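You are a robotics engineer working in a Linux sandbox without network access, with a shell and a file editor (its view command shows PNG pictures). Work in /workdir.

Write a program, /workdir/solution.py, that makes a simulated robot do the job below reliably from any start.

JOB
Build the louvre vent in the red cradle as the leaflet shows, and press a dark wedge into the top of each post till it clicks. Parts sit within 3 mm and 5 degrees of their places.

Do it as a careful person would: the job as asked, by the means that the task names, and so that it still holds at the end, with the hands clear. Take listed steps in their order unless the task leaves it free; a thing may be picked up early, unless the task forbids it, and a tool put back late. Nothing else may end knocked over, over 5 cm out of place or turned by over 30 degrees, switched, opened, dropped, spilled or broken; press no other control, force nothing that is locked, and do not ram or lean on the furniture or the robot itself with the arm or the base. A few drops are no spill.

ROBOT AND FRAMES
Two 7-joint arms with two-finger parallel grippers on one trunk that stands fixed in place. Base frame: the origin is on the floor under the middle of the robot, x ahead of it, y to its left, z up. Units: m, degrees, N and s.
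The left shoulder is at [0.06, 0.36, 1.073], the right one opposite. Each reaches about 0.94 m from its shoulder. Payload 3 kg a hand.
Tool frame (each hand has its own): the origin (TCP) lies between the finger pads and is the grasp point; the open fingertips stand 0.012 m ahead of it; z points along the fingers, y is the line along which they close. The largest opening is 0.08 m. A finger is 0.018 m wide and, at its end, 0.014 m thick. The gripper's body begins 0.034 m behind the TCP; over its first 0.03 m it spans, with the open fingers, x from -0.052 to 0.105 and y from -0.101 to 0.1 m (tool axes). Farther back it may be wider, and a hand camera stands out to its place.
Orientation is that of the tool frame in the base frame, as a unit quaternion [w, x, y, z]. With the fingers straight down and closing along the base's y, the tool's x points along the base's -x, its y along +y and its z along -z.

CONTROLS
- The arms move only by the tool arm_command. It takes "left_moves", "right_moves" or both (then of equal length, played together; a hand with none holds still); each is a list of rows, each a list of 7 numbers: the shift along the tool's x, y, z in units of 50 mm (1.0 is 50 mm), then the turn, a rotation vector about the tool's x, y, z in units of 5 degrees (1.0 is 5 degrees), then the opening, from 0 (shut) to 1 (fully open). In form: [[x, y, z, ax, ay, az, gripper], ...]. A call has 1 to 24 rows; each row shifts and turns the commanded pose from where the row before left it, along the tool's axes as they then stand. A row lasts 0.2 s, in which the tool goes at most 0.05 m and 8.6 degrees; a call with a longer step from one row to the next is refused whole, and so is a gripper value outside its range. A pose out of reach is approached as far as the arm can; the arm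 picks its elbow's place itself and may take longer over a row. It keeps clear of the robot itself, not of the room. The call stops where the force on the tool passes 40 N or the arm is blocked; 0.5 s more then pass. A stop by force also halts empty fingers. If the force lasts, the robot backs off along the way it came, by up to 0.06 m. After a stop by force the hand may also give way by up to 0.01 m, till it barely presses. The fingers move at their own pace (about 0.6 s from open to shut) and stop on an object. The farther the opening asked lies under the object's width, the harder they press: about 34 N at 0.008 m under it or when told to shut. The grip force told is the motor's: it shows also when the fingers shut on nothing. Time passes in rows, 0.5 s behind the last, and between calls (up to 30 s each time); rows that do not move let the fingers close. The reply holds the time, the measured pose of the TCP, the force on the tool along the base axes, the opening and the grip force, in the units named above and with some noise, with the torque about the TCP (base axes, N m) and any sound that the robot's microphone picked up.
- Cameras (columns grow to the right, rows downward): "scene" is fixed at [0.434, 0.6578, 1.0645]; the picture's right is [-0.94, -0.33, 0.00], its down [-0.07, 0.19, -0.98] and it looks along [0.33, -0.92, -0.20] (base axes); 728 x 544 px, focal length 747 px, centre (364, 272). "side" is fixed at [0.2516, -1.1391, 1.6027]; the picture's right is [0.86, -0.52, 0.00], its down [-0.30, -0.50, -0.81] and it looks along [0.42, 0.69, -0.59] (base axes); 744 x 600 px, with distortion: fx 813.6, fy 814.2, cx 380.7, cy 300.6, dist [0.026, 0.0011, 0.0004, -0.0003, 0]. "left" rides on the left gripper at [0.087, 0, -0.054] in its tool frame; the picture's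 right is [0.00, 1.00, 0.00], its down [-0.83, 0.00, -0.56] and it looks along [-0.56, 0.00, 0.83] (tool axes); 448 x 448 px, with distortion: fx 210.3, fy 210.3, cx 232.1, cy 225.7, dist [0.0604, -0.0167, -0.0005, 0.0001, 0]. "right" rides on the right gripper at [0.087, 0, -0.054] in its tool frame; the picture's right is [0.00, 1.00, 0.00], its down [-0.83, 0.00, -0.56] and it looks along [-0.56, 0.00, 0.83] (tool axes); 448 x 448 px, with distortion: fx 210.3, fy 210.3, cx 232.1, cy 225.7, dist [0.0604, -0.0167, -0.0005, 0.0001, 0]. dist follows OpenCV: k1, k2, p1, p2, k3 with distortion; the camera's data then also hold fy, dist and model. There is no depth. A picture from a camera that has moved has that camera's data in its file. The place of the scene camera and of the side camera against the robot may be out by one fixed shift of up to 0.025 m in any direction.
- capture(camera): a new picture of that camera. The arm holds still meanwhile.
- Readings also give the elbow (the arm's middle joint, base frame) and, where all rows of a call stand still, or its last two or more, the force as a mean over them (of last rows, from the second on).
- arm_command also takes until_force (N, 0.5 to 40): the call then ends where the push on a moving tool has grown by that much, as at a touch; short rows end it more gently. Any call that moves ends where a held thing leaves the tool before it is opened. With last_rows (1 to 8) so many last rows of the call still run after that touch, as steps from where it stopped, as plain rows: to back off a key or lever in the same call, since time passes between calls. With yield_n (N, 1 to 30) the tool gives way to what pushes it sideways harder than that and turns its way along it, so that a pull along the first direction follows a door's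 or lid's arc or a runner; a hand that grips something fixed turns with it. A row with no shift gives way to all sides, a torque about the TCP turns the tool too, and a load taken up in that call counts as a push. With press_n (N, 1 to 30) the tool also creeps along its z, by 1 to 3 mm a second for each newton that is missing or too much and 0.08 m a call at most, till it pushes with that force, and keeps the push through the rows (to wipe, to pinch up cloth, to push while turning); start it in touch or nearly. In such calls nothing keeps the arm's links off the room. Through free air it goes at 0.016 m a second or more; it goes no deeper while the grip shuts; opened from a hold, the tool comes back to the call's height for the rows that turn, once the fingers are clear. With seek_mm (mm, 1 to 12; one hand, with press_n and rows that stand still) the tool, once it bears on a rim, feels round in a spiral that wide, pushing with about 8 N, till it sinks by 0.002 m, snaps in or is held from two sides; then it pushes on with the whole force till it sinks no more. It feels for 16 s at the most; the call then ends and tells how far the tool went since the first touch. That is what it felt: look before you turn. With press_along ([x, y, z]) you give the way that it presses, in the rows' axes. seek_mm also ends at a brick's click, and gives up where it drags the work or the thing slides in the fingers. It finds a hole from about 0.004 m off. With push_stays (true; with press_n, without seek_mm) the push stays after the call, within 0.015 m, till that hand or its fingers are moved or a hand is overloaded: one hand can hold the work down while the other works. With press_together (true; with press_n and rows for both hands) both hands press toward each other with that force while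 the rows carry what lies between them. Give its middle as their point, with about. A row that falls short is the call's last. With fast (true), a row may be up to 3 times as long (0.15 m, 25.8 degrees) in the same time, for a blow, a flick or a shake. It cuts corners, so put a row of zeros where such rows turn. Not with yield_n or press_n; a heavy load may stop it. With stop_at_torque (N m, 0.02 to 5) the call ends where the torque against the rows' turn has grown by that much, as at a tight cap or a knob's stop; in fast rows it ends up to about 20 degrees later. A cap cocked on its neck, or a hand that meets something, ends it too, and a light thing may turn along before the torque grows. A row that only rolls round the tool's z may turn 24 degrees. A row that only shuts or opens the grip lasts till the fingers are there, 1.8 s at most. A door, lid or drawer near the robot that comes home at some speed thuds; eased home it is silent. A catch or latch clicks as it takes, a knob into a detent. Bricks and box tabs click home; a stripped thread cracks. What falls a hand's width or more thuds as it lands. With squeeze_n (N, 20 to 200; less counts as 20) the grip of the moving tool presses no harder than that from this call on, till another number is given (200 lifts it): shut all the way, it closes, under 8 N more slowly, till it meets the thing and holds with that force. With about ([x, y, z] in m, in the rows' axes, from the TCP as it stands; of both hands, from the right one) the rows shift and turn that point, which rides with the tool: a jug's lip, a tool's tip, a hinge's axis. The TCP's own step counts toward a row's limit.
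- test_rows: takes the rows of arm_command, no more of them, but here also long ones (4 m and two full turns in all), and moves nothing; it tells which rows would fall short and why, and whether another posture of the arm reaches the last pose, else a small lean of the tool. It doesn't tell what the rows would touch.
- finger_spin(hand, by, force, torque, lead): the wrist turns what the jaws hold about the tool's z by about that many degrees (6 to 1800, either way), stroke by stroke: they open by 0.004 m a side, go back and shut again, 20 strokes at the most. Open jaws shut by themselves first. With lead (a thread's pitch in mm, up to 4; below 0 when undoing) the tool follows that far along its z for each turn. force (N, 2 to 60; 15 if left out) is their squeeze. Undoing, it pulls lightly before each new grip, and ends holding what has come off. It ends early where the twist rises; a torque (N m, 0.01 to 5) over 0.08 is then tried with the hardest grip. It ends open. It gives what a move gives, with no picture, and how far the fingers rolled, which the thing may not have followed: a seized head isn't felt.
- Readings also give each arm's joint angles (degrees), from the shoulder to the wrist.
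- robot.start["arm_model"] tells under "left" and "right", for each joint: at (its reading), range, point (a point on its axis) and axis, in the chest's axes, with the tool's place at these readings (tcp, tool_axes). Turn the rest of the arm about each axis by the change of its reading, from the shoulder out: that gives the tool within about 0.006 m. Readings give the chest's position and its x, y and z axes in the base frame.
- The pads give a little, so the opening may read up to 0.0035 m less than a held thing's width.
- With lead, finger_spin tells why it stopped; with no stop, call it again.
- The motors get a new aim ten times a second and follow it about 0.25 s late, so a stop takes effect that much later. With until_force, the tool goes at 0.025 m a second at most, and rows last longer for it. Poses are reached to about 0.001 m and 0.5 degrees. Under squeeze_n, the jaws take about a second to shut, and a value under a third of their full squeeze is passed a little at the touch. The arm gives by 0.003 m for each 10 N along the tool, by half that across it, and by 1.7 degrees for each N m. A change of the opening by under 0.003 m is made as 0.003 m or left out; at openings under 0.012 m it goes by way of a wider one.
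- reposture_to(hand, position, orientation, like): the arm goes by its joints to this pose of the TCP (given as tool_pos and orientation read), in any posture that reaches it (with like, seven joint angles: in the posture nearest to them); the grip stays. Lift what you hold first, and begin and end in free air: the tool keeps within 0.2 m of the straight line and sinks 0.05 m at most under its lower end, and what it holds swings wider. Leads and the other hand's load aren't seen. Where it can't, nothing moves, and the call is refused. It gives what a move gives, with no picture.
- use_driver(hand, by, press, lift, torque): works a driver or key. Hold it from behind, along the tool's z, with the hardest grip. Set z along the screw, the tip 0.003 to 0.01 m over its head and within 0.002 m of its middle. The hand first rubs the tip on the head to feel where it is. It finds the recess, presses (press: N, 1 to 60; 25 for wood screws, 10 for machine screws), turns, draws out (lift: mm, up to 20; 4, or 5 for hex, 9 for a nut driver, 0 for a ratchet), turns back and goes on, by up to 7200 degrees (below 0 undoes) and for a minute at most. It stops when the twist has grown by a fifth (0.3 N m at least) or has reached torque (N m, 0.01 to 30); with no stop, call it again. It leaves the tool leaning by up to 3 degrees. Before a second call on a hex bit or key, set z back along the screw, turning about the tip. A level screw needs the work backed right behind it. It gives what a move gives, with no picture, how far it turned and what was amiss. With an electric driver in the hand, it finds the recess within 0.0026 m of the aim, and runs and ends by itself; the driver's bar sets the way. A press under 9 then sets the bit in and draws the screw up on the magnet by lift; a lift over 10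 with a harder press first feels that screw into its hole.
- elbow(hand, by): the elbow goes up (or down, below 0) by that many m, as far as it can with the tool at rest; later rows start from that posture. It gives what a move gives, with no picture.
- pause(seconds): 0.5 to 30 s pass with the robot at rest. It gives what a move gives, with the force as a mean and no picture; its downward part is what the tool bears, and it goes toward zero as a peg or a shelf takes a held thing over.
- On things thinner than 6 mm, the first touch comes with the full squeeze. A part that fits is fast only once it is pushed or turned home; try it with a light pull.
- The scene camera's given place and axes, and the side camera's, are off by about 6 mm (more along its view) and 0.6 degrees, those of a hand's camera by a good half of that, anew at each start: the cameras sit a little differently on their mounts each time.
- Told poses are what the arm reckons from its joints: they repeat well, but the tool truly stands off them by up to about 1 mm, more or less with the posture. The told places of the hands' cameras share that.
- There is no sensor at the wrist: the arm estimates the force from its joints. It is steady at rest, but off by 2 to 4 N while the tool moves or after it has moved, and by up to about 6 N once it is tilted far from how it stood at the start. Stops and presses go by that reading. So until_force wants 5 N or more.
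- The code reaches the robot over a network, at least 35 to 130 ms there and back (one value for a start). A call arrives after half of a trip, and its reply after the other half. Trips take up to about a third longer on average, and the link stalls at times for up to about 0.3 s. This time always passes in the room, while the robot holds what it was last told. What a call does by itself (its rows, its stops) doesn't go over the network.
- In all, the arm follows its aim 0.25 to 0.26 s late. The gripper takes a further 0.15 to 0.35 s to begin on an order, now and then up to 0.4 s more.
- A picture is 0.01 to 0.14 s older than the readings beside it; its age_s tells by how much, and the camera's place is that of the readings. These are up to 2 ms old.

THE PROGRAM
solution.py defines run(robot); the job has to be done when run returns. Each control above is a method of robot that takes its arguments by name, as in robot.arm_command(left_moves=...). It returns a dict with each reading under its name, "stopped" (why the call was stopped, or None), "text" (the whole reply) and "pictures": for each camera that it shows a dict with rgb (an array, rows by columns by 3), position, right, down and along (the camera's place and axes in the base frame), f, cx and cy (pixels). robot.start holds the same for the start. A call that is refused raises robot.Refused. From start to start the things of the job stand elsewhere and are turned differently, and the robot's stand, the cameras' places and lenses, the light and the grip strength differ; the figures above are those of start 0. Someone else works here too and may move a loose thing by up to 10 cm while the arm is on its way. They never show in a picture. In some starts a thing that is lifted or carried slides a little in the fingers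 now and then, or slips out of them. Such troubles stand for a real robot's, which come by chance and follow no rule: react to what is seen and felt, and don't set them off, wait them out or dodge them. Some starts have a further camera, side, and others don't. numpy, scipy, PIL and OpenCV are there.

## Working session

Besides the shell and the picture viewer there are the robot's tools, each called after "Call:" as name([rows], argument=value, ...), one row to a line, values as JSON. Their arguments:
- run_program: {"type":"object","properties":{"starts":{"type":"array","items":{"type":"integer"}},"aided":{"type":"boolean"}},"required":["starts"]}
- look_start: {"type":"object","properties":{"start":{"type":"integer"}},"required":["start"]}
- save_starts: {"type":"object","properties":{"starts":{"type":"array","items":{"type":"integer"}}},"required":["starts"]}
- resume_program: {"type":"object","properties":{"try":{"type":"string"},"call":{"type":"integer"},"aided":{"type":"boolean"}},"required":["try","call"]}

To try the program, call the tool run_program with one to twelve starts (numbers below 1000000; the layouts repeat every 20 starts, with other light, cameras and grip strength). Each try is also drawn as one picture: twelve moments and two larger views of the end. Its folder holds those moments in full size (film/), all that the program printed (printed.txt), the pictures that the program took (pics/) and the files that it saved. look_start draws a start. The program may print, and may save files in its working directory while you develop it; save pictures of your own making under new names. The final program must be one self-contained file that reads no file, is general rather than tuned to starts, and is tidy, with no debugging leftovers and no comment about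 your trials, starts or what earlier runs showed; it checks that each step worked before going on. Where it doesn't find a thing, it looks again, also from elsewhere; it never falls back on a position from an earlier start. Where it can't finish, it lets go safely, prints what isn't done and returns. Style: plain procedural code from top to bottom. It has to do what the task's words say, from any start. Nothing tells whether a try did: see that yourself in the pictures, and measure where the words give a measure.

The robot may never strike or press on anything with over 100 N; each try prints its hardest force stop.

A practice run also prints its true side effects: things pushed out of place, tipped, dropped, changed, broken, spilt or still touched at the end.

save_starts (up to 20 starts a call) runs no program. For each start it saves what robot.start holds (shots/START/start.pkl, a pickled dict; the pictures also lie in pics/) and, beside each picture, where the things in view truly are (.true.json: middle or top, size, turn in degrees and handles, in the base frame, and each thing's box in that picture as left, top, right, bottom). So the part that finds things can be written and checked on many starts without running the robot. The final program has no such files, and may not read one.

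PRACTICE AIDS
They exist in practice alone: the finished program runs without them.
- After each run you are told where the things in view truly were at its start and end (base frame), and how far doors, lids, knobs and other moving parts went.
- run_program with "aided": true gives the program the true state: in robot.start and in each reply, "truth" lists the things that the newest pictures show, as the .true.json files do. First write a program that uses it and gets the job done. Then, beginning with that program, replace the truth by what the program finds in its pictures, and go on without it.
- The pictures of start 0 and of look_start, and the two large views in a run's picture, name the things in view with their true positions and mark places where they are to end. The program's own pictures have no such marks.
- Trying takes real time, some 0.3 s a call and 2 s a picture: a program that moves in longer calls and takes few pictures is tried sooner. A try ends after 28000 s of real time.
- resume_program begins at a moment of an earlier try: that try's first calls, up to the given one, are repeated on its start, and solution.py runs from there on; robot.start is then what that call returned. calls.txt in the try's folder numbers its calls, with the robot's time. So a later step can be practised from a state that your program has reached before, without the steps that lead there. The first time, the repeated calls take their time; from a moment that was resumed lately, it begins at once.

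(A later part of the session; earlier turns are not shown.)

```bash
cd /workdir && cat src/2_vision.py
```

```text
# ---------------------------------------------------------------- fitting shapes to pictures

DIRECTIONS = 12
GAMMA = 2.2
dice = np.random.default_rng(0)


def develop(picture, hand):
    """Undistort a picture and map, for each edge direction, the distance to the nearest such edge."""
    lens = np.array([[picture['f'], 0, picture['cx'] - 0.5],
                     [0, picture.get('fy', picture['f']), picture['cy'] - 0.5], [0, 0, 1]])
    size = picture['rgb'].shape[1::-1]
    maps = cv2.initUndistortRectifyMap(lens, np.array(picture.get('dist', [0.0] * 5)), None, lens, size, cv2.CV_32FC1)
    rgb = cv2.remap(picture['rgb'].astype(np.float32), *maps, cv2.INTER_CUBIC, borderMode=cv2.BORDER_REPLICATE)
    valid = (maps[0] > 3) & (maps[0] < size[0] - 4) & (maps[1] > 3) & (maps[1] < size[1] - 4)
    rgb = np.maximum(rgb, 0)
    tone = 130 * np.log(cv2.GaussianBlur(rgb, (0, 0), 0.7) + 40)
    dx, dy = cv2.Sobel(tone, cv2.CV_32F, 1, 0), cv2.Sobel(tone, cv2.CV_32F, 0, 1)
    strength = np.sqrt((dx * dx + dy * dy).mean(2))
    angle = 0.5 * np.arctan2(2 * (dx * dy).sum(2), (dx * dx - dy * dy).sum(2))
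    faint = max(12.0, 2.4 * float(np.median(strength)))
    ridges = cv2.Canny(np.int16(strength * np.cos(angle)), np.int16(strength * np.sin(angle)),
                       0.8 * faint, 1.2 * faint, L2gradient=True) > 0
    distance = np.full((DIRECTIONS, size[1], size[0]), 99, np.float32)
    for k in range(DIRECTIONS):
        alike = ridges & valid & (np.cos(2 * angle - 2 * np.pi * k / DIRECTIONS) > 0.8)
        distance[k][valid] = cv2.distanceTransform(np.uint8(~alike), cv2.DIST_L2, 3)[valid]
    level = np.log(cv2.GaussianBlur(rgb, (0, 0), 1.0) + 4)
    tint = np.dstack([level[..., 0] - level[..., 1], level[..., 2] - level[..., 1], level.mean(2)])
    camera = frame(picture['position'])
    camera[:3, :3] = Rotation.from_matrix(np.c_[picture['right'], picture['down'], picture['along']]).as_matrix()
    camera = camera @ hands[hand]['mount']
    hands[hand]['eye'] = inv(pose_of(hand)) @ camera
    return {'hand': hand, 'camera': camera, 'lens': lens, 'valid': valid, 'faint': faint, 'distance': distance,
            'light': cv2.GaussianBlur(rgb ** GAMMA, (0, 0), 0.6), 'tint': tint - hands[hand]['green'],
            'screens': np.concatenate([hand_blocks(h)[:8 if h == hand else None] for h in hands])}


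def pixels(view, points, poses=np.eye(4)):
    """Columns and rows of points, for one or many poses of them."""
    matrix = view['lens'] @ (inv(view['camera']) @ poses)[..., :3, :]
    spot = matrix @ np.c_[points, np.ones(len(points))].T
    return spot[..., :2, :] / np.maximum(spot[..., 2:, :], 0.002)


def cells(view, spot):
    rows, columns = view['valid'].shape
    return (np.clip(spot[..., 1, :] + 0.5, 0, rows - 1).astype(int),
            np.clip(spot[..., 0, :] + 0.5, 0, columns - 1).astype(int))


def rays_through(view, rows, columns):
    return np.c_[columns, rows, np.ones(len(rows))] @ (view['camera'][:3, :3] @ inv(view['lens'])).T


def in_sight(view, points, screens):
    seen = view['valid'][cells(view, pixels(view, points))]
    seen[seen] = ~hidden(view['camera'][:3, 3], points[seen], screens)
    return seen


def model_of(names):
    """The shapes of these things as one, in the base frame, with all that can hide it."""
    parts = [(pose_of(name), SHAPES[kind(name)]) for name in names]
    return {'marks': np.concatenate([moved(pose, s['marks']) for pose, s in parts]),
            'runs': np.concatenate([s['runs'] @ pose[:3, :3].T for pose, s in parts]),
            'spots': np.concatenate([moved(pose, s['spots']) for pose, s in parts]),
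            'tints': np.concatenate([s['tints'] for _, s in parts]),
            'blocks': blocks_of(names), 'others': blocks_of(known(names))}


def screens_for(view, model, shift):
    return np.concatenate([shift @ model['blocks'], model['others'], view['screens']])


def outline(view, model, shift):
    """The visible marks of the shifted model, their normals in the picture and their lengths in pixels."""
    marks, runs = moved(shift, model['marks']), model['runs'] @ shift[:3, :3].T
    seen = in_sight(view, marks, screens_for(view, model, shift))
    along = (pixels(view, marks[seen] + runs[seen]) - pixels(view, marks[seen])).T
    return marks[seen], unit(along[:, ::-1] * (1, -1)), np.minimum(norm(along, axis=1), 4)


def direction_of(normals):
    return np.round(np.arctan2(normals[..., 1], normals[..., 0]) * DIRECTIONS / np.pi).astype(int) % DIRECTIONS


def likeness(tint, colour):
    """From 0 to 1, how much tints look like the colour (or colours) with this number."""
    middle, spread = np.array(list(COLOURS.values()))[colour].swapaxes(0, -2)
    return np.exp(-0.5 * (((tint - middle) / spread) ** 2).sum(-1) / 2)


def edge_support(view, model, shift):
    """The share of the visible edges that the picture bears out; their length in pixels, and that across the rest."""
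    marks, normals, lengths = outline(view, model, shift)
    borne = lengths * (view['distance'][(direction_of(normals), *cells(view, pixels(view, marks)))] < 1.2)
    return borne.sum() / (lengths.sum() + 10), lengths.sum(), np.linalg.eigvalsh(normals.T * borne @ normals)[0]


def colour_support(view, model, shift):
    spots = moved(shift, model['spots'])
    seen = in_sight(view, spots, screens_for(view, model, shift))
    alike = likeness(view['tint'][cells(view, pixels(view, spots[seen]))], model['tints'][seen])
    return ((alike > 0.3).sum() + 0.5) / (len(alike) + 1)


def shifts(pivot, spread, steps):
    """Motions about the pivot; a step of 1 is the spread along or about that axis of the pivot."""
    amounts = steps * spread
    return pivot @ frame(amounts[..., :3], amounts[..., 3:]) @ inv(pivot)


def slopes(view, marks, normals, pivot, spread):
    """How far each mark moves across its edge, in pixels, for a step of 1 in each of the six ways."""
    change = pixels(view, marks, shifts(pivot, spread, np.eye(6) * 0.01)) - pixels(view, marks)
    return (change * normals.T).sum(1).T * 100


def search(view, model, pivot, spread):
    """Coarse to fine random search, along many lines at once, for the steps that fit the edges best."""
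    steps = dice.normal(size=(3000, 1, 6)) * dice.uniform(0.5, 1.3, (3000, 1, 1))
    best, reach = np.zeros(6), None
    while reach is None or reach > 0.7:
        shift = shifts(pivot, spread, best)
        marks, normals, lengths = outline(view, model, shift)
        if lengths.sum() < 10:
            break
        some = np.searchsorted(np.cumsum(lengths), (np.arange(160) + 0.5) * lengths.sum() / 160)
        marks, normals = moved(inv(shift), marks[some]), normals[some]
        slope = slopes(view, marks, normals, pivot, spread)
        stiffness = slope.T @ slope / len(slope)
        if reach is None:
            reach = 1.2
            while np.linalg.det(np.eye(6) + stiffness / reach ** 2) > 60 ** 2:
                reach *= 1.2
        steps[-1, 0] = 0
        spots = pixels(view, marks, shifts(pivot, spread, steps.reshape(-1, 6)))
        off = view['distance'][(direction_of(normals), *cells(view, spots))]
        score = (1 / (1 + (off / reach) ** 2)).mean(1).reshape(len(steps), -1) - 0.003 * (steps ** 2).sum(2)
        lines = np.argsort(-score.max(1))[:min(128, max(8, len(steps) // 2))]
        good = steps[lines, score.argmax(1)[lines]]
        best, reach = good[0], reach * 0.65
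        jitter = dice.normal(size=(len(good), 1600 // len(good), 6))
        jitter[:, -1] = 0
        steps = good[:, None] + jitter @ np.linalg.cholesky(inv(4 * np.eye(6) + stiffness / reach ** 2)).T
    return best


def polish(view, model, pivot, spread, steps):
    """Robust least squares on the edges found within a few pixels, to a fraction of a pixel."""
    for reach in (3.0, 2.0, 1.5):
        marks, normals, lengths = outline(view, model, shifts(pivot, spread, steps))
        if lengths.sum() < 10:
            break
        across = np.arange(-reach - 1, reach + 1.1, 0.5)
        line = pixels(view, marks).T[:, None] + across[:, None] * normals[:, None]
        profile = np.mean([cv2.remap(view['light'], np.float32(line + k * normals[:, None, ::-1] * (1, -1)), None,
                                     cv2.INTER_CUBIC, borderMode=cv2.BORDER_REPLICATE) for k in (-1, 0, 1)], 0)
        grey = (np.maximum(profile, 1) ** (1 / GAMMA)).mean(1, keepdims=True)
        rise = norm((profile[:, 2:] - profile[:, :-2]) / grey ** (GAMMA - 1) / (grey + 40), axis=2) * 273 / view['faint']
        before, peak, after = rise[:, :-2], rise[:, 1:-1], rise[:, 2:]
        merit = np.sqrt(peak) * (peak >= before) * (peak > after) * np.exp(-0.5 * (across[2:-2] / reach) ** 2)
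        i = np.arange(len(marks)), merit.argmax(1)
        off = across[2:-2][i[1]] + 0.25 * (before - after)[i] / np.minimum((before - 2 * peak + after)[i], -1e-6)
        trust = lengths / (4 + lengths.sum() / 100) * np.clip(peak[i] / 2 - 0.3, 0, 1) * (merit[i] > 0)
        slope, change = slopes(view, marks, normals, pivot, spread), np.zeros(6)
        for _ in range(6):
            weight = trust / (1 + ((slope @ change - off) / (0.45 * reach)) ** 2) ** 2
            change = np.linalg.solve(slope.T * weight @ slope + np.eye(6), slope.T * weight @ off - steps)
        steps = steps + change
    return steps


def fit(view, model, pivot, spread):
    """The motion that lays the model on the picture."""
    spread = np.array(spread, float)
    return shifts(pivot, spread, polish(view, model, pivot, spread, search(view, model, pivot, spread)))


def calibrate(view):
    """Correct the camera's place on the hand by the open fingers, and learn how it shows the bench's green."""
    hand, tool, nothing = view['hand'], pose_of(view['hand']), np.zeros((0, 4, 4))
    marks, runs = marks_of(np.concatenate([PAD_EDGES, PAD_EDGES * (1, -1, 1)]))
    pads = {'marks': moved(tool, marks), 'runs': runs @ tool[:3, :3].T, 'blocks': nothing, 'others': nothing}
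    bare = dict(view, screens=nothing)
    fits = [fit(bare, pads, view['camera'], (0.003, 0.003, 0.005, 0.2, 0.2, 0.3)) for _ in range(3)]
    share, shift = max(((edge_support(bare, pads, shift)[0], shift) for shift in fits), key=lambda pair: pair[0])
    if share < 0.7:
        return False
    tints = view['tint'][view['valid']]
    redness = np.maximum(tints[:, 0], tints[:, 1] - 0.1)
    green = np.median(tints[redness < np.percentile(redness, 20)], axis=0)
    hands[hand]['mount'] = hands[hand]['mount'] @ inv(view['camera']) @ inv(shift) @ view['camera']
    hands[hand]['green'] = hands[hand]['green'] + green
    view['camera'], view['tint'] = inv(shift) @ view['camera'], view['tint'] - green
    return True


def on_bench(points):
    return (abs(points[..., 0] - 0.79) < 0.35) & (abs(points[..., 1]) < 0.74)


def novelty(view, name):
    """For each pixel 1, or less where it shows a known thing that can be taken for this one."""
    doubles = known([*family(name), 'cradle', 'rack'])
    (rows, columns), eye = np.indices(view['valid'].shape)[:, 2::4, 2::4], view['camera'][:3, 3]
    covered = hidden(eye, eye + 2 * rays_through(view, rows.ravel(), columns.ravel()), blocks_of(doubles))
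    return cv2.resize(np.where(covered, 0.3, 1).reshape(rows.shape), view['valid'].shape[::-1])


def guesses(view, alike, name, rest, centre, radius, angle):
    """A few scored poses of a thing that rests in this way, from where its colours show and from its upper edges."""
    where[name] = None, frame(turn=rest)
    where[name] = None, at(z=bench['top'] - heights(blocks_of([name]))[0].min()) @ pose_of(name)
    model, zenith, eye = model_of(family(name)), np.array([0.8, 0, 50]), view['camera'][:3, 3]

    def uppermost(points, count):
        covered = hidden(zenith, points - (0, 0, 0.002), model['blocks'] @ np.diag([1.05, 1.05, 1.05, 1]))
        return dice.choice(np.nonzero(covered & ~hidden(zenith, points, model['blocks']))[0], count)

    some, few = uppermost(model['spots'], 50), uppermost(model['marks'], 70)
    spots, tints, marks, runs = model['spots'][some], model['tints'][some], model['marks'][few], model['runs'][few]
    colour = (np.bincount(tints, minlength=len(COLOURS)) ** 2 / (alike.sum((1, 2)) + 1000)).argmax()
    seeds = dice.choice(alike[0].size, 200000, p=unit(alike[colour].ravel() + 1e-9) ** 2)
    rays = rays_through(view, *np.unravel_index(seeds, alike[0].shape))
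    anchors = spots[dice.choice(np.nonzero(tints == colour)[0], len(seeds))]
    levels = dice.choice([0] if name in FIXTURES else LEVELS, (len(seeds), 1))
    points = eye + rays * (anchors[:, 2:] + levels - eye[2]) / np.minimum(rays[:, 2:], -1e-3)
    keep = np.nonzero(on_bench(points) & (norm(points[:, :2] - centre[:2, 3], axis=1) < radius + 0.15))[0][:40000]
    keep = keep[hidden(zenith, np.c_[points[keep, :2], bench['top'] + levels[keep] - 0.004], obstacles(family(name)))][:16000]
    keep = keep[~hidden(eye, points[keep], np.concatenate([model['others'], view['screens']]))]
    if len(keep) < 10:
        return []
    poses = frame(points[keep], dice.uniform(-angle, angle, (len(keep), 1)) * (0, 0, 1)) @ frame(-anchors[keep])
    size = norm(marks[:, :2], axis=1).max()
    for reach in (4.0, 2.5, 1.5):
        spot = pixels(view, marks, poses)
        along = pixels(view, marks + runs, poses) - spot
        normals = np.stack([along[:, 1], -along[:, 0]], -1)
        off = view['distance'][(direction_of(normals), *cells(view, spot))]
        match = np.log(0.1 + alike[(tints, *cells(view, pixels(view, spots, poses)))]).mean(1)
        score = (1 / (1 + (off / reach) ** 2)).mean(1) * np.exp(match)
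        score *= norm((poses @ pose_of(name) - centre)[:, :2, 3], axis=1) < radius
        good, order, ends = [], np.argsort(-score), poses[:, :2] @ [[0, size], [0, 0], [0, 0], [1, 1]]
        while len(order) and len(good) < reach ** 2 * 4:
            good.append(order[0])
            order = order[norm(ends[order] - ends[order[0]], axis=1).sum(1) > 0.3 * size]
        nudge = dice.normal(size=(60, 3)) * reach * 0.0012
        nudge[0] = 0
        best, poses = poses[good], (poses[good, None] @ frame(nudge * (1, 1, 0), nudge * (0, 0, 60 / size))).reshape(-1, 4, 4)
    return [(worth * 0.9 ** i, pose @ pose_of(name)) for i, (worth, pose) in enumerate(zip(score[good], best)) if worth > 0]


def shown(name):
    """The things whose edges tell where this one is: what stands on the bench is known by its load too."""
    return family(name) if where[name][0] is None else [name]


def merit(view, name):
    """How well the picture bears out a thing: near 1 is sure, under 0.5 is doubtful."""
    model = model_of(shown(name))
    share, length, _ = edge_support(view, model, np.eye(4))
    return share * min(1, 0.4 + colour_support(view, model, np.eye(4))) * length / (length + 10)


def sight(view, name):
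    """The share of a thing that lies in the picture and is not hidden by other things."""
    model = model_of(shown(name))
    return in_sight(view, model['marks'], np.concatenate([model['others'], view['screens']])).mean()


def line_of_sight(view, name):
    middle = middle_of(name)[:3, 3]
    return aimed(middle, middle - view['camera'][:3, 3])


def settle(view, name, pivot, spread):
    """Fit a thing to the picture, but not into what it rests on; tell the merit of the fit."""
    put(name, where[name][0], fit(view, model_of(shown(name)), pivot, spread) @ pose_of(name))
    if where[name][0] is None and name not in FIXTURES:
        nearer = frame(np.arange(13)[:, None] * -0.001 * line_of_sight(view, name)[:3, 2])
        free = clearance(nearer[:, None] @ blocks_of([name]), obstacles(family(name))) > -0.0007
        where[name] = None, nearer[free.argmax()] @ pose_of(name)
    return merit(view, name)


def best_fit(view, name, pivots, spreads):
    """Fit with each of the spreads, about one pivot or one for each; a later one has to fit clearly better."""
    start, best = where[name], (-1, None)
    for rank, (pivot, spread) in enumerate(zip(np.broadcast_to(pivots, (len(spreads), 4, 4)), spreads)):
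        where[name] = start
        if best[0] + 0.05 * rank < 1:
            worth = settle(view, name, pivot, spread)
            if worth > best[0] + 0.05 * rank:
                best = worth, where[name]
    where[name] = best[1]
    return best[0]


def fit_loose(view, name, sighting):
    """Fit a small loose part: as level and as high as it is thought to lie, then freely along a line of sight."""
    pivots = [at(*middle_of(name)[:3, 3])] + [line_of_sight(sighting, name)] * 2
    return best_fit(view, name, pivots, [(0.004, 0.004, 0.0007, 0.7, 0.7, 4), (0.004, 0.004, 0.01, 5, 5, 4),
                                         (0.006, 0.006, 0.03, 15, 15, 6)])


def discover(view, name, near=None):
    """The best fit of a loose thing, anywhere or near (a pose, a radius, an angle): its merit and its pose."""
    start, best, novel = where[name], (0, pose_of(name)), novelty(view, name)
    alike = np.array([likeness(view['tint'], colour) * view['valid'] * novel for colour in range(len(COLOURS))])
    centre, radius, angle = near or (at(x=0.8), 0.9, 180)
    rests = [turn_of(centre)] if angle < 180 else RESTS.get(kind(name), [(0, 0, 0)])
    poses = [guess for rest in rests for guess in guesses(view, alike, name, rest, centre, radius, angle)]
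    for _, pose in sorted(poses, key=lambda guess: -guess[0])[:8 + len(rests)]:
        where[name] = None, pose
        if name in FIXTURES:
            worth = best_fit(view, name, middle_of(name), [(r, r, bench['doubt'], 0.3, 0.3, 400 * r) for r in (0.005, 0.015)])
        elif kind(name) in RESTS:
            worth = fit_loose(view, name, view)
        else:
            worth = best_fit(view, name, line_of_sight(view, name), [(0.004, 0.004, 0.012, 5, 5, 4), (0.005, 0.005, 0.03, 15, 15, 6)])
        model = model_of(shown(name))
        worth *= min(1, edge_support(view, model, np.eye(4))[2] / 6)
        worth *= 0.75 + 0.25 * novel[cells(view, pixels(view, model['spots']))].mean()
        if worth > best[0] and on_bench(middle_of(name)[:3, 3]) and clearance(blocks_of([name])[None], obstacles(family(name)))[0] > -0.008:
            best = worth, pose_of(name)
    where[name] = start
    return best
```

```bash
cd /workdir && cat src/3_plan.py
```

```text
# ---------------------------------------------------------------- choosing grips and routes

DOWN = np.diag([-1.0, 1, -1, 1])
FULL_STRETCH = 0.712  # from the shoulder to the wrist
SYMMETRY = np.array([at(), at(yaw=180)])
PRECARIOUS = 40  # the cost of standing a part on the bench between two grips
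BENCH_SPOTS = [at(x, y) for x in (0.64, 0.57, 0.70, 0.76, 0.82) for y in (0, 0.05, -0.05, 0.1, -0.1)]


def grips(yaw, width, points, leans, cost):
    """Grips as (tool pose in the part's frame, width, cost). A lean below 0 lowers the hand's camera."""
    return [(at(*point) @ at(yaw=yaw + flip) @ DOWN @ frame(turn=(0, lean, 0)), width,
             cost + (point[0] / 0.04) ** 2 + (lean / (20 if lean > 0 else 28)) ** 2)
            for point in points for flip in (0, 180) for lean in leans]


def side_grips(yaw, width, places, leans):
    """Grips across a part, with the fingertips just short of its middle plane."""
    return [(at(z=z, yaw=yaw + flip) @ DOWN @ frame(turn=(0, lean, 0)) @ at(z=-0.013 - 0.009 * abs(np.tan(np.radians(lean - 90)))),
             width, 2 * (lean > 0) + ((abs(lean) - 90) / 20) ** 2 + ((z - places[0]) / 0.025) ** 2)
            for z in places for flip in (0, 180) for lean in leans]


LEANS = (-44, -36, -28, -20, -12, 0, 12, 20, 28, 36)
ALONG_RAIL = (-0.06, -0.04, -0.02, 0, 0.02, 0.04, 0.06)

# Grips from above, with which a part can be seated.
GRIPS = {
    'bottom rail': grips(0, 0.044, [(x, 0, 0.026) for x in ALONG_RAIL], (-8, 0), 0)
    + grips(0, 0.044, [(x, 0, 0.029) for x in ALONG_RAIL], (15, 30, 40), 0),
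    'top rail': grips(0, 0.044, [(x, 0, 0.018) for x in ALONG_RAIL], (-8, 0), 0)
    + grips(0, 0.044, [(x, 0, 0.021) for x in ALONG_RAIL], (0, 15, 30, 40), 0.5),
    'slat': grips(90, 0.04, [(0, 0, 0.104)], LEANS, 0) + grips(0, 0.006, [(0, 0, 0.105)], LEANS, 0.5),
    'post': grips(0, 0.044, [(0, 0, 0.094)], LEANS, 0) + grips(0, 0.022, [(0, 0, 0.115)], LEANS, 0.5)
    + grips(90, 0.014, [(0, 0, 0.115)], LEANS, 0.7),
    'wedge': grips(0, 0.02, [(0, 0, 0.032)], LEANS + (44, 52), 0) + grips(90, 0.0066, [(0, 0, 0.032)], LEANS, 25),
}

# Grips on the side of a part that lies flat; it is then held upright for the other hand to take.
SIDE_LEANS = (-45, -60, -75, -90, -105, -120, 75, 90, 105, 120, 135)
SIDE_GRIPS = {
    'slat': side_grips(90, 0.04, (0.045, 0.06, 0.025, 0.008), SIDE_LEANS) + side_grips(0, 0.006, (0.045, 0.06, 0.025, 0.008), SIDE_LEANS),
    'post': side_grips(0, 0.044, (0.05, 0.03), SIDE_LEANS) + side_grips(90, 0.026, (0.05, 0.03), SIDE_LEANS),
    'wedge': side_grips(0, 0.02, (0.008,), SIDE_LEANS[2:]) + side_grips(90, 0.0045, (0.008,), SIDE_LEANS[2:]),
}


def posture(hand, tools):
    """With the elbow up: the arm's stretch, the bend of its wrist and the roll of its last joint."""
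    z = tools[..., :3, 2]
    line = tools[..., :3, 3] - 0.207 * z - hands[hand]['shoulder']
    forearm = line
    for _ in range(3):
        offset = unit(forearm - z * dot(forearm, z))
        stretch = norm(line - 0.088 * offset, axis=-1, keepdims=True)
        ahead = unit(line - 0.088 * offset)
        droop = np.arccos(np.clip((stretch ** 2 + 0.0476) / (0.7856 * stretch), -1, 1)) + 0.211
        forearm = ahead * np.cos(droop) - unit((0, 0, 1) - ahead * ahead[..., 2:]) * np.sin(droop)
    roll = np.degrees(np.arctan2(dot(offset, tools[..., :3, 1]), -dot(offset, tools[..., :3, 0])))
    roll = ((-roll if hand == 'left' else roll) + 225) % 360 - 225
    return stretch[..., 0], np.degrees(np.arccos(np.clip(dot(forearm, z), -1, 1)))[..., 0], roll[..., 0]


def strain(hand, tools):
    """The cost of holding the tool in these poses; infinite where the arm can't."""
    stretch, bend, roll = posture(hand, tools)
    cost = (np.maximum(stretch - 0.69, 0) / 0.02) ** 2 + (np.maximum(35 - bend, 0) / 15) ** 2 + 0.3 * (roll / 180) ** 2
    cost += (np.maximum(abs(roll + 45) - 135, 0) / 12) ** 2
    able = (stretch < FULL_STRETCH) & (stretch > 0.3) & (bend > 12) & (bend < 150) & (abs(roll + 45) < 157)
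    return np.where(able, cost, np.inf)


def sky(but=()):
    """The height above which a hand and its load pass over everything except the leaflet."""
    return heights(blocks_of(fixed_things([*but, 'leaflet'])))[1].max(initial=bench['top'] + 0.13) + 0.018


def rate(hand, name, part, choices, around):
    """For a part in this pose: the cost of each grip, and how wide the fingers can open there."""
    tools = part @ np.array([grip[0] for grip in choices])
    rise = max(0, sky([name]) - heights(part @ SHAPES[kind(name)]['blocks'])[0].min())
    cost = np.maximum(strain(hand, tools), strain(hand, at(z=rise) @ tools)) + [grip[2] for grip in choices]
    cost[tools[:, 2, 2] > -0.6] = np.inf
    for pose in [pose for failed, pose in setbacks if failed == hand]:
        cost += 8 * ((norm((tools - pose)[:, :3, 3], axis=1) < 0.015) & (norm(turn_of(inv(pose) @ tools), axis=1) < 10))
    openings = np.zeros(len(tools))
    able = np.nonzero(np.isfinite(cost))[0]
    if len(able):
        spares = np.array([0.011, 0.006, 0.003])
        wide = np.array([choices[i][1] for i in able])[:, None] + 2 * spares
        fingers = np.array([tools[i] @ FINGERS[round(opening * 1000)] for i, row in zip(able, wide) for opening in row])
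        tight = crowding(clearance(fingers, around), 0.002).reshape(-1, 3) + 0.002 / spares
        cost[able] += tight.min(1) + crowding(clearance(tools[able, None] @ HAND_BLOCKS, around) - 0.002, 0.005)
        openings[able] = np.minimum(wide[np.arange(len(able)), tight.argmin(1)], 0.08)
    return cost, openings


def crowding(gap, scale):
    return np.where(gap > 0.0003, scale / np.maximum(gap, 0.0003), np.inf)


def seat_pose(seat, name):
    """A seat is a holder and the number of its hole, or 'bench' and the number of a spot to stand on."""
    holder, number = seat
    if holder == 'bench':
        return at(z=bench['top']) @ BENCH_SPOTS[number]
    return pose_of(holder) @ SEATS[kind(holder), kind(name)][0][number]


def occupant(seat, name):
    """The part of this one's kind that sits in the seat, if any."""
    for other in family(seat[0]):
        if kind(other) == kind(name) and norm(pose_of(other)[:2, 3] - seat_pose(seat, name)[:2, 3]) < 0.012:
            return other


def free_seats(name):
    holders = [holder for holder in where if (kind(holder), kind(name)) in SEATS and root_of(holder) in ('rack', 'cradle')]
    seats = [(holder, i) for holder in holders for i in range(len(SEATS[kind(holder), kind(name)][0]))]
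    return [seat for seat in seats if occupant(seat, name) is None]


def free_spots(name):
    spots = [('bench', i) for i in range(len(BENCH_SPOTS))]
    bodies = np.array([seat_pose(spot, name) for spot in spots])[:, None] @ SHAPES[kind(name)]['blocks']
    return [spot for spot, gap in zip(spots, clearance(bodies, blocks_of(fixed_things([name])))) if gap > 0.025][:3]


def self_clear(name, choices):
    """Those grips in which the part stays clear of the hand's body."""
    bodies = np.array([grip[0] for grip in choices])[:, None] @ HAND_BLOCKS
    return [grip for grip, gap in zip(choices, clearance(bodies, SHAPES[kind(name)]['blocks'])) if gap > 0.003]


def ways(name, goal):
    """The seats open to a part, the cost from each on to the goal, and that of the way through each by hand and grip."""
    choices, around = self_clear(name, GRIPS[kind(name)]), obstacles([name])
    seats = [goal] + [seat for seat in free_seats(name) if seat != goal] + free_spots(name)
    costs = np.array([[np.min([rate(hand, name, seat_pose(seat, name) @ twin, choices, around)[0] for twin in SYMMETRY], 0)
                       for hand in hands] for seat in seats])
    hop = (costs[:, None] + costs[None]).min((2, 3)) + [[PRECARIOUS if seat[0] == 'bench' else 5] for seat in seats]
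    togo = np.r_[0, np.full(len(seats) - 1, np.inf)]
    for _ in range(3):
        togo = np.minimum(togo, (hop + togo).min(1))
    return seats, togo, costs + togo[:, None, None]


def offering(hand, grip):
    """The cost and the pose of the tool that holds a part upright, in a side grip, for the other hand to take."""
    height = sky() + max(0.1, -heights(grip @ WRIST)[0] - 0.05)
    tools = np.array([at(0.63, 0, height, yaw) for yaw in range(0, 360, 15)]) @ grip
    cost = strain(hand, tools) + 3 + 3 * tools[:, :2, 2] @ (-0.34, 0.94 * np.sign(hands[hand]['shoulder'][1]))
    return cost.min(), tools[cost.argmin()]


def surroundings(name):
    """All that the fingers must keep clear of when they take a part."""
    giver = where[name][0]
    if giver not in hands:
        return obstacles([name])
    return np.concatenate([obstacles([name]), hand_blocks(giver), [pose_of(giver) @ WRIST]])


def best_grip(name, goal):
    """The cost of a part's cheapest way to its goal seat, and the hand and the grip that it begins with."""
    choices, around, giver = self_clear(name, GRIPS[kind(name)]), surroundings(name), where[name][0]
    onward, options = ways(name, goal)[2], []
    ends = [np.eye(4)] + [END_OVER_END['slat']] * (kind(name) == 'slat' and giver is None)
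    for (h, hand), end in itertools.product(enumerate(hands), ends):
        if hand != giver:
            cost = rate(hand, name, pose_of(name) @ end, choices, around)[0] + onward[:, h].min(0)
            options += zip(cost, itertools.repeat(hand), choices, itertools.repeat(end))
        if kind(name) in SIDE_GRIPS and giver is None:
            sides = SIDE_GRIPS[kind(name)]
            cost = rate(hand, name, pose_of(name) @ end, sides, around)[0] + [offering(hand, grip[0])[0] for grip in sides]
            options += zip(cost + 8 + min(onward[:, 1 - h].min(), PRECARIOUS + onward.min()), itertools.repeat(hand), sides, itertools.repeat(end))
    cost, hand, grip, end = min(options, key=lambda option: option[0])
    where[name] = giver, where[name][1] @ end
    return cost, hand, grip


def best_seat(name, goal):
    """For a part as it is held: the cost of its cheapest way, and the seat, twin pose and opening that it leads through."""
    hand, held = where[name]
    seats, togo, _ = ways(name, goal)
    options = []
    for (seat, onward), twin in itertools.product(zip(seats, togo), SYMMETRY):
        cost, opening = rate(hand, name, seat_pose(seat, name) @ twin, [(inv(held), hands[hand]['width'], 0)], obstacles())
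        options.append((cost[0] + onward, seat, twin, opening[0]))
    return min(options, key=lambda option: option[0])
```

```bash
cd /workdir && cat src/4_move.py src/5_track.py
```

```text
# ---------------------------------------------------------------- moving and looking

def note(reply):
    """Take over the readings of a reply."""
    for hand, state in hands.items():
        w, x, y, z = reply[hand + '_orientation']
        pose = frame(reply[hand + '_tool_pos'])
        pose[:3, :3] = Rotation.from_quat([x, y, z, w]).as_matrix()
        where[hand] = None, pose
        state['opening'], state['force'] = reply[hand + '_opening'], np.array(reply[hand + '_wrist_force'])
        state['joints'] = reply[hand + '_joint angles']
    if reply.get('heard'):
        sounds.append(str(reply['heard']))
    for hand, state in hands.items():
        for name in load_of(hand):
            if state['opening'] < max(state['width'] - 0.005, state['width'] / 2):
                lose(name)
                raise Trouble(f'the {kind(name)} has slipped out of the fingers')
    return reply


def lose(name):
    """Note that a thing is not where it was thought to be; it is likely to lie below there."""
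    lost.add(name)
    if kind(name) in ('post', 'wedge'):
        end_for_end[name] = 0
    if where[name][0] is not None:
        where[name] = None, at(*middle_of(name)[:2, 3], bench['top'])


def other_than(hand):
    return 'left' if hand == 'right' else 'right'


def load_of(hand):
    return family(hand)[1:]


def follow(robot, hand, poses, pace=0.049, **options):
    """Move the tool through the poses; the reply of the last call."""
    rows, last = [], pose_of(hand)
    for pose in poses:
        shift, turn = (inv(last) @ pose)[:3, 3], turn_of(inv(last) @ pose)
        count = int(max(norm(shift) / pace, norm(turn) / 8.5)) + 1
        for i in range(count):
            step = shift @ frame(turn=turn * i / count)[:3, :3]
            rows.append(np.r_[step / count / 0.05, turn / count / 5, hands[hand]['aperture'] / 0.08].tolist())
        last = pose
    for first in range(0, len(rows), 24):
        reply = note(robot.arm_command(**{hand + '_moves': rows[first:first + 24]}, **options))
        if reply['stopped']:
            break
    return reply


def miss(pose, goal):
    """The distance and the angle between two poses."""
    return norm(pose[:3, 3] - goal[:3, 3]), norm(turn_of(inv(pose) @ goal))


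def move(robot, hand, poses, **options):
    """Move through free air to the last of the poses, and check the arrival."""
    for _ in range(2):
        stopped = follow(robot, hand, poses, **options)['stopped']
        if stopped:
            setbacks.append((hand, poses[-1]))
            lost.update({'cradle', 'rack'} & set(where))
            raise Trouble(f'the {hand} hand was stopped: {stopped}')
        distance, angle = miss(pose_of(hand), poses[-1])
        if distance < 0.005 and angle < 2:
            return
        poses = poses[-1:]
    setbacks.append((hand, poses[-1]))
    raise Trouble(f'the {hand} arm fell short')


def creep(robot, hand, poses, force=7):
    """Move slowly through the poses until something is touched; whether it was."""
    for rest in (poses, poses[-1:], poses[-1:]):
        if follow(robot, hand, rest, pace=0.004, until_force=force)['stopped']:
            return True
        if miss(pose_of(hand), poses[-1])[0] < 0.004:
            break
    return False


def set_fingers(robot, hand, aperture):
    hands[hand]['aperture'] = min(aperture, 0.08)
    return note(robot.arm_command(**{hand + '_moves': [[0, 0, 0, 0, 0, 0, hands[hand]['aperture'] / 0.08]]}))


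def bulk_of(hand):
    """The blocks of a hand and its load, in the tool frame."""
    return inv(pose_of(hand)) @ np.concatenate([hand_blocks(hand), blocks_of(load_of(hand))])


def raised(hand, pose, height):
    """The pose lifted until the hand and its load are above the height."""
    return at(z=max(0, height - heights(pose @ bulk_of(hand))[0].min())) @ pose


def swing_and_yaw(pose):
    swing = aimed((0, 0, 0), -pose[:3, 2])
    level = inv(swing) @ pose @ DOWN
    return turn_of(swing), np.degrees(np.arctan2(level[1, 0], level[0, 0]))


def travel(robot, hand, goal, height=0.0):
    """Go up, over everything and down to the goal, turning the way that the last joint allows."""
    start, height = pose_of(hand), max(height, sky())
    (swing, yaw), (last_swing, last_yaw) = swing_and_yaw(start), swing_and_yaw(goal)
    first, last = raised(hand, start, height), raised(hand, goal, height)
    ways = []
    for turn in (last_yaw - yaw + 180) % 360 - 180 + np.array([0, 360, -360]):
        count = int(max(miss(first, last)[0] / 0.046, np.hypot(turn, norm(last_swing - swing)) / 8)) + 2
        share = np.linspace(0, 1, count)[:, None]
        way = frame(first[:3, 3] + share * (last - first)[:3, 3], swing + share * (last_swing - swing))
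        way = way @ frame(turn=(yaw + share * turn) * (0, 0, 1)) @ DOWN
        ways.append((abs(np.diff(posture(hand, way)[2])).max() > 120, count, way))
    way = [raised(hand, pose, height) for pose in min(ways, key=lambda option: option[:2])[2]]
    leaflet, bulk = blocks_of(name for name in where if name == 'leaflet'), bulk_of(hand)
    for pose in way[1:-1]:
        while posture(hand, pose)[0] > FULL_STRETCH or clearance(pose @ bulk[None], leaflet)[0] < 0.02:
            pose[:2, 3] += 0.005 * unit(hands[hand]['shoulder'][:2] - pose[:2, 3])
    ends = [pose for pose, end in ((way[0], start),) if miss(pose, end)[0] > 0.002]
    move(robot, hand, ends + way[1:] + [goal] * int(miss(way[-1], goal)[0] > 0.002))


def park(robot, hand):
    """Take a hand out of the other's way, and unwind its shoulder if that has turned far."""
    state = hands[hand]
    rest = at(0.47, state['shoulder'][1] * 1.25, 1.08) @ DOWN
    if miss(pose_of(hand), rest)[0] > 0.03:
        travel(robot, hand, rest)
    if max(abs(state['joints'][0]), abs(state['joints'][2])) > 70:
        unwind(robot, hand, rest)


def unwind(robot, hand, pose):
    """Go to a pose in free air by the joints, in a posture like that at the start."""
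    x, y, z, w = Rotation.from_matrix(pose[:3, :3]).as_quat()
    try:
        note(robot.reposture_to(hand=hand, position=pose[:3, 3].tolist(), orientation=[w, x, y, z], like=hands[hand]['home']))
    except robot.Refused:
        note(robot.elbow(hand=hand, by=0.2))


def back_off(robot):
    """Lift both hands clear of everything; an arm whose shoulder has turned over is unwound high above the bench."""
    for hand, state in hands.items():
        overturned = abs(state['joints'][0]) > 100 or state['joints'][1] < -45
        clear = raised(hand, pose_of(hand), sky())
        if miss(pose_of(hand), clear)[0] > 0.002:
            follow(robot, hand, [clear], pace=0.02)
        if overturned:
            aside = at(0.47, state['shoulder'][1] * 1.25, 1.1) @ DOWN
            follow(robot, hand, [raised(hand, at(*aside[:2, 3] - clear[:2, 3]) @ clear, sky() + 0.06)])
            unwind(robot, hand, aside)
        else:
            note(robot.elbow(hand=hand, by=0.2))


def look(robot, hand):
    return develop(robot.capture(camera=hand)['pictures'][hand], hand)


# ---------------------------------------------------------------- keeping track of things

PLAIN, SURE, DOUBTFUL, ABSENT = 0.75, 0.62, 0.45, 0.3  # merits of a fit
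SEAT_BONUS = {'slat': 0.15, 'post': 0.15, 'wedge': 0.28}  # a fit in a seat is less likely to be chance
LOOKOUTS = [('right', at(0.66, -0.30, 1.12)), ('left', at(0.66, 0.20, 1.12)), ('right', at(0.70, -0.05, 1.06)),
            ('left', at(0.68, 0.42, 1.06)), ('right', at(0.70, -0.50, 1.06)), ('left', at(0.66, 0.05, 1.06, -70)),
            ('right', at(0.66, -0.15, 1.06, 70)), ('left', at(0.56, 0.15, 1.04)), ('right', at(0.56, -0.25, 1.04))]


def track(view, name, anywhere=False):
    """Update a thing that rests on the bench, with all it holds; it may have been shifted. Tell the merit."""
    start = where[name]
    if name in FIXTURES:
        where[name] = None, at(*start[1][:2, 3], bench['top'], turn_of(start[1])[2])
        worth = best_fit(view, name, middle_of(name), [(0.003, 0.003, 0.001, 0.3, 0.3, 1), (0.012, 0.012, 0.001, 0.3, 0.3, 5)])
    elif kind(name) in RESTS:
        worth = fit_loose(view, name, view)
    else:
        worth = best_fit(view, name, middle_of(name), [(0.003, 0.003, 0.003, 2, 2, 2), (0.01, 0.01, 0.008, 6, 6, 6)])
    if worth < SURE or anywhere:
        found, pose = discover(view, name, (start[1], 0.16, 60))
        if found > worth + 0.05:
            worth, where[name] = found, (None, pose)
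    if worth < DOUBTFUL:
        where[name] = start
    elif name in FIXTURES:
        bench['top'] += 0.3 * (pose_of(name)[2, 3] - bench['top'])
    return worth


def track_seated(view, name):
    """Update a part that sits in a holder, where it has a little play and may lean."""
    holder, pose = where[name]
    poses = [seat @ twin for seat in SEATS[kind(holder), kind(name)][0] for twin in SYMMETRY]
    where[name] = holder, min(poses, key=lambda seat: norm(seat - pose))
    if 'rail' not in name:
        return best_fit(view, name, pose_of(name), [(0.0003, 0.0003, 0.001, 0.7, 0.7, 0.7), (0.001, 0.001, 0.005, 3, 3, 2)])
    if len(family(name)) > 1:
        return settle(view, name, pose_of(name), (0.0006, 0.0005, 0.0005, 0.3, 0.2, 0.2))
    return best_fit(view, name, pose_of(name), [(0.0006, 0.0005, 0.0005, 0.3, 0.2, 0.2), (0.002, 0.002, 0.004, 3, 2, 1)])


def track_held(view, name):
    """Update a part in the fingers, where it can slide along the pads, mostly downward, and turn on them."""
    pivot, give = pose_of(where[name][0]), 3 if kind(name) == 'wedge' else 0.6
    upward = pose_of(name)[:3, 2] @ pivot[:3, :3]
    pivot = pivot @ frame(turn=(0, np.degrees(np.arctan2(upward[0], upward[2])), 0))
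    return best_fit(view, name, pivot, [(0.0004, 0.0004, 0.0004, 0.3, give, 0.5), (0.0006, 0.0004, 0.006, 0.3, give, 0.5),
                                        (0.005, 0.0006, 0.006, 0.5, 8, 1)])


def which_end_up(view, name):
    """Weigh up which end of a stray part is its top: a post's tenon is longer and split there, a wedge is thicker."""
    holder, pose = where[name]
    if holder not in (None, *hands) or end_for_end.get(name, 1) > 0.4:
        end_for_end.pop(name, None)
        return
    marks, middle, shares = SHAPES[kind(name)]['marks'], END_OVER_END[kind(name)][2, 3] / 2, []
    ends = abs(marks[:, 2] - middle) > middle * (0.85 if kind(name) == 'post' else 0.99)
    for turn in (np.eye(4), END_OVER_END[kind(name)]):
        where[name] = holder, pose @ turn
        settle(view, name, middle_of(name), (0.002, 0.002, 0.002, 1, 6 if kind(name) == 'wedge' else 2, 1))
        model = model_of([name])
        shares.append(edge_support(view, dict(model, marks=model['marks'][ends], runs=model['runs'][ends]), np.eye(4))[0])
    evidence = end_for_end[name] + shares[0] - shares[1]
    end_for_end[name] = abs(evidence)
    if evidence > 0:
        where[name] = holder, pose


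def observe(robot, hand, name=None, anywhere=False):
    """Look from where the hand is; update the hand's load, and the named thing with its holders."""
    view = look(robot, hand)
    for part in load_of(hand):
        if track_held(view, part) < ABSENT:
            follow(robot, hand, [pose_of(hand)])
    chain = [name] if name in where else []
    while chain and where[chain[0]][0] not in (None, *hands):
        chain.insert(0, where[chain[0]][0])
    for thing in chain:
        if where[thing][0] in hands:
            best_fit(view, thing, middle_of(thing), [(0.003, 0.003, 0.003, 1, 1, 1), (0.008, 0.008, 0.008, 5, 5, 5)])
            continue
        if where[thing][0] is None:
            gone = sight(view, thing) > 0.1 and track(view, thing, anywhere) < DOUBTFUL
        else:
            gone = track_seated(view, thing) < ABSENT and len(family(thing)) == 1 and sight(view, thing) > 0.3
        if gone:
            lose(thing)
            raise Trouble(f'the {kind(thing)} is not where it was')
    for part in load_of(hand) + chain[-1:]:
        which_end_up(view, part)
    return view


def view_from(robot, hand, pose):
    park(robot, other_than(hand))
    if not load_of(hand):
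        hands[hand]['aperture'] = 0.08
    travel(robot, hand, pose @ DOWN)
    view = observe(robot, hand)
    for name in ('cradle', 'rack'):
        if name in where and name not in lost and sight(view, name) > 0.5:
            track(view, name)
    return view


def overlook(point, side=0):
    """A hand and a pose from which it looks down on a point, or slantwise from one side."""
    y = np.clip(point[1] + 0.13 * side, -0.6, 0.6)
    return 'left' if y > 0 else 'right', at(np.clip(point[0] - 0.04, 0.5, 0.74), y, sky() + 0.06, -25 * side)


def locate(view, name, near):
    """How well the picture shows the thing where it fits best, loose or in a seat; and that place."""
    start = where[name]
    worth, pose = discover(view, name, near)
    where[name] = None, pose
    options = [(worth * min(1, 0.4 + sight(view, name)), where[name])]
    for seat in free_seats(name):
        put(name, seat[0], seat_pose(seat, name))
        if merit(view, name) > ABSENT / 2 and kind(name) in RESTS:
            options.append((track_seated(view, name) + SEAT_BONUS[kind(name)], where[name]))
    where[name] = start
    return max(options, key=lambda option: option[0])


def confirm(robot, name, first, near):
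    """Look at a find from a second place, and tell its merit; a small loose part has to fit both pictures."""
    places = [overlook(middle_of(name)[:2, 3], side) for side in (0, 1, -1)]
    apart = [min(0.08, miss(pose @ DOWN @ hands[hand]['eye'], first['camera'])[0]) for hand, pose in places]
    second = view_from(robot, *places[np.argmax(apart)])
    if where[name][0] is not None:
        return track_seated(second, name) + SEAT_BONUS[kind(name)]
    if kind(name) not in RESTS:
        worth, where[name] = locate(second, name, near)
        return worth
    fit_loose(second, name, first)
    settle(first, name, line_of_sight(second, name), (0.0005, 0.0005, 0.002, 1, 1, 0.5))
    views = first, second
    return 0.1 + np.average([merit(view, name) for view in views], weights=[0.01 + sight(view, name) for view in views])


def find(robot, name, views=(), near=None):
    """Look for a thing in these views, then from place after place."""
    start = where[name]
    lookouts = [] if views else [overlook(pose_of(name)[:2, 3], side) for side in (0, 1, -1)]
    lookouts += LOOKOUTS[len(views):]
    while views or lookouts:
        views = views or [view_from(robot, *lookouts.pop(0))]
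        worth, where[name], view = max(((*locate(view, name, near), view) for view in views), key=lambda option: option[0])
        if worth > DOUBTFUL and (worth < PLAIN or kind(name) in RESTS and where[name][0] is None):
            worth = confirm(robot, name, view, near)
        if worth > SURE:
            lost.discard(name)
            return
        where[name], views = start, ()
    raise Trouble(f'the {kind(name)} is not to be found')


def survey(robot):
    """Calibrate both cameras and find the things of the job."""
    views = []
    for hand, pose in LOOKOUTS[:2]:
        for nudge in (at(), at(x=-0.06, z=-0.05), at(x=-0.1, z=-0.1), at(x=0.04, z=-0.1)):
            travel(robot, hand, nudge @ pose @ DOWN)
            view = look(robot, hand)
            if calibrate(view):
                views.append(view)
                break
        else:
            raise Trouble(f"the {hand} hand's camera does not show its fingers")
    where['leaflet'] = None, at(x=1, yaw=-90)
    worth, pose = max((discover(view, 'leaflet', (pose_of('leaflet'), 1, 45)) for view in views), key=lambda option: option[0])
    where['leaflet'] = None, pose
    if worth < DOUBTFUL:
        del where['leaflet']
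    for name in ('cradle', 'rack', 'top rail', 'bottom rail'):
        where[name] = None, np.eye(4)
        lost.add(name)
        for part in ('slat', 'wedge') * (name == 'rack'):
            where.update({f'{part} {i + 1}': ('rack', seat) for i, seat in enumerate(SEATS['rack', part][0])})
        find(robot, name, views)
    bench.update(top=(pose_of('cradle')[2, 3] + pose_of('rack')[2, 3]) / 2, doubt=0.001)
    view = view_from(robot, *overlook(pose_of('rack')[:2, 3]))
    where.update({f'post {i + 1}': ('rack', seat) for i, seat in enumerate(SEATS['rack', 'post'][0])})
    for name in family('rack')[1:]:
        if sight(view, name) > 0.3 and track_seated(view, name) < ABSENT:
            lose(name)
    for name in sorted(lost):
        find(robot, name, [view, *views])
```

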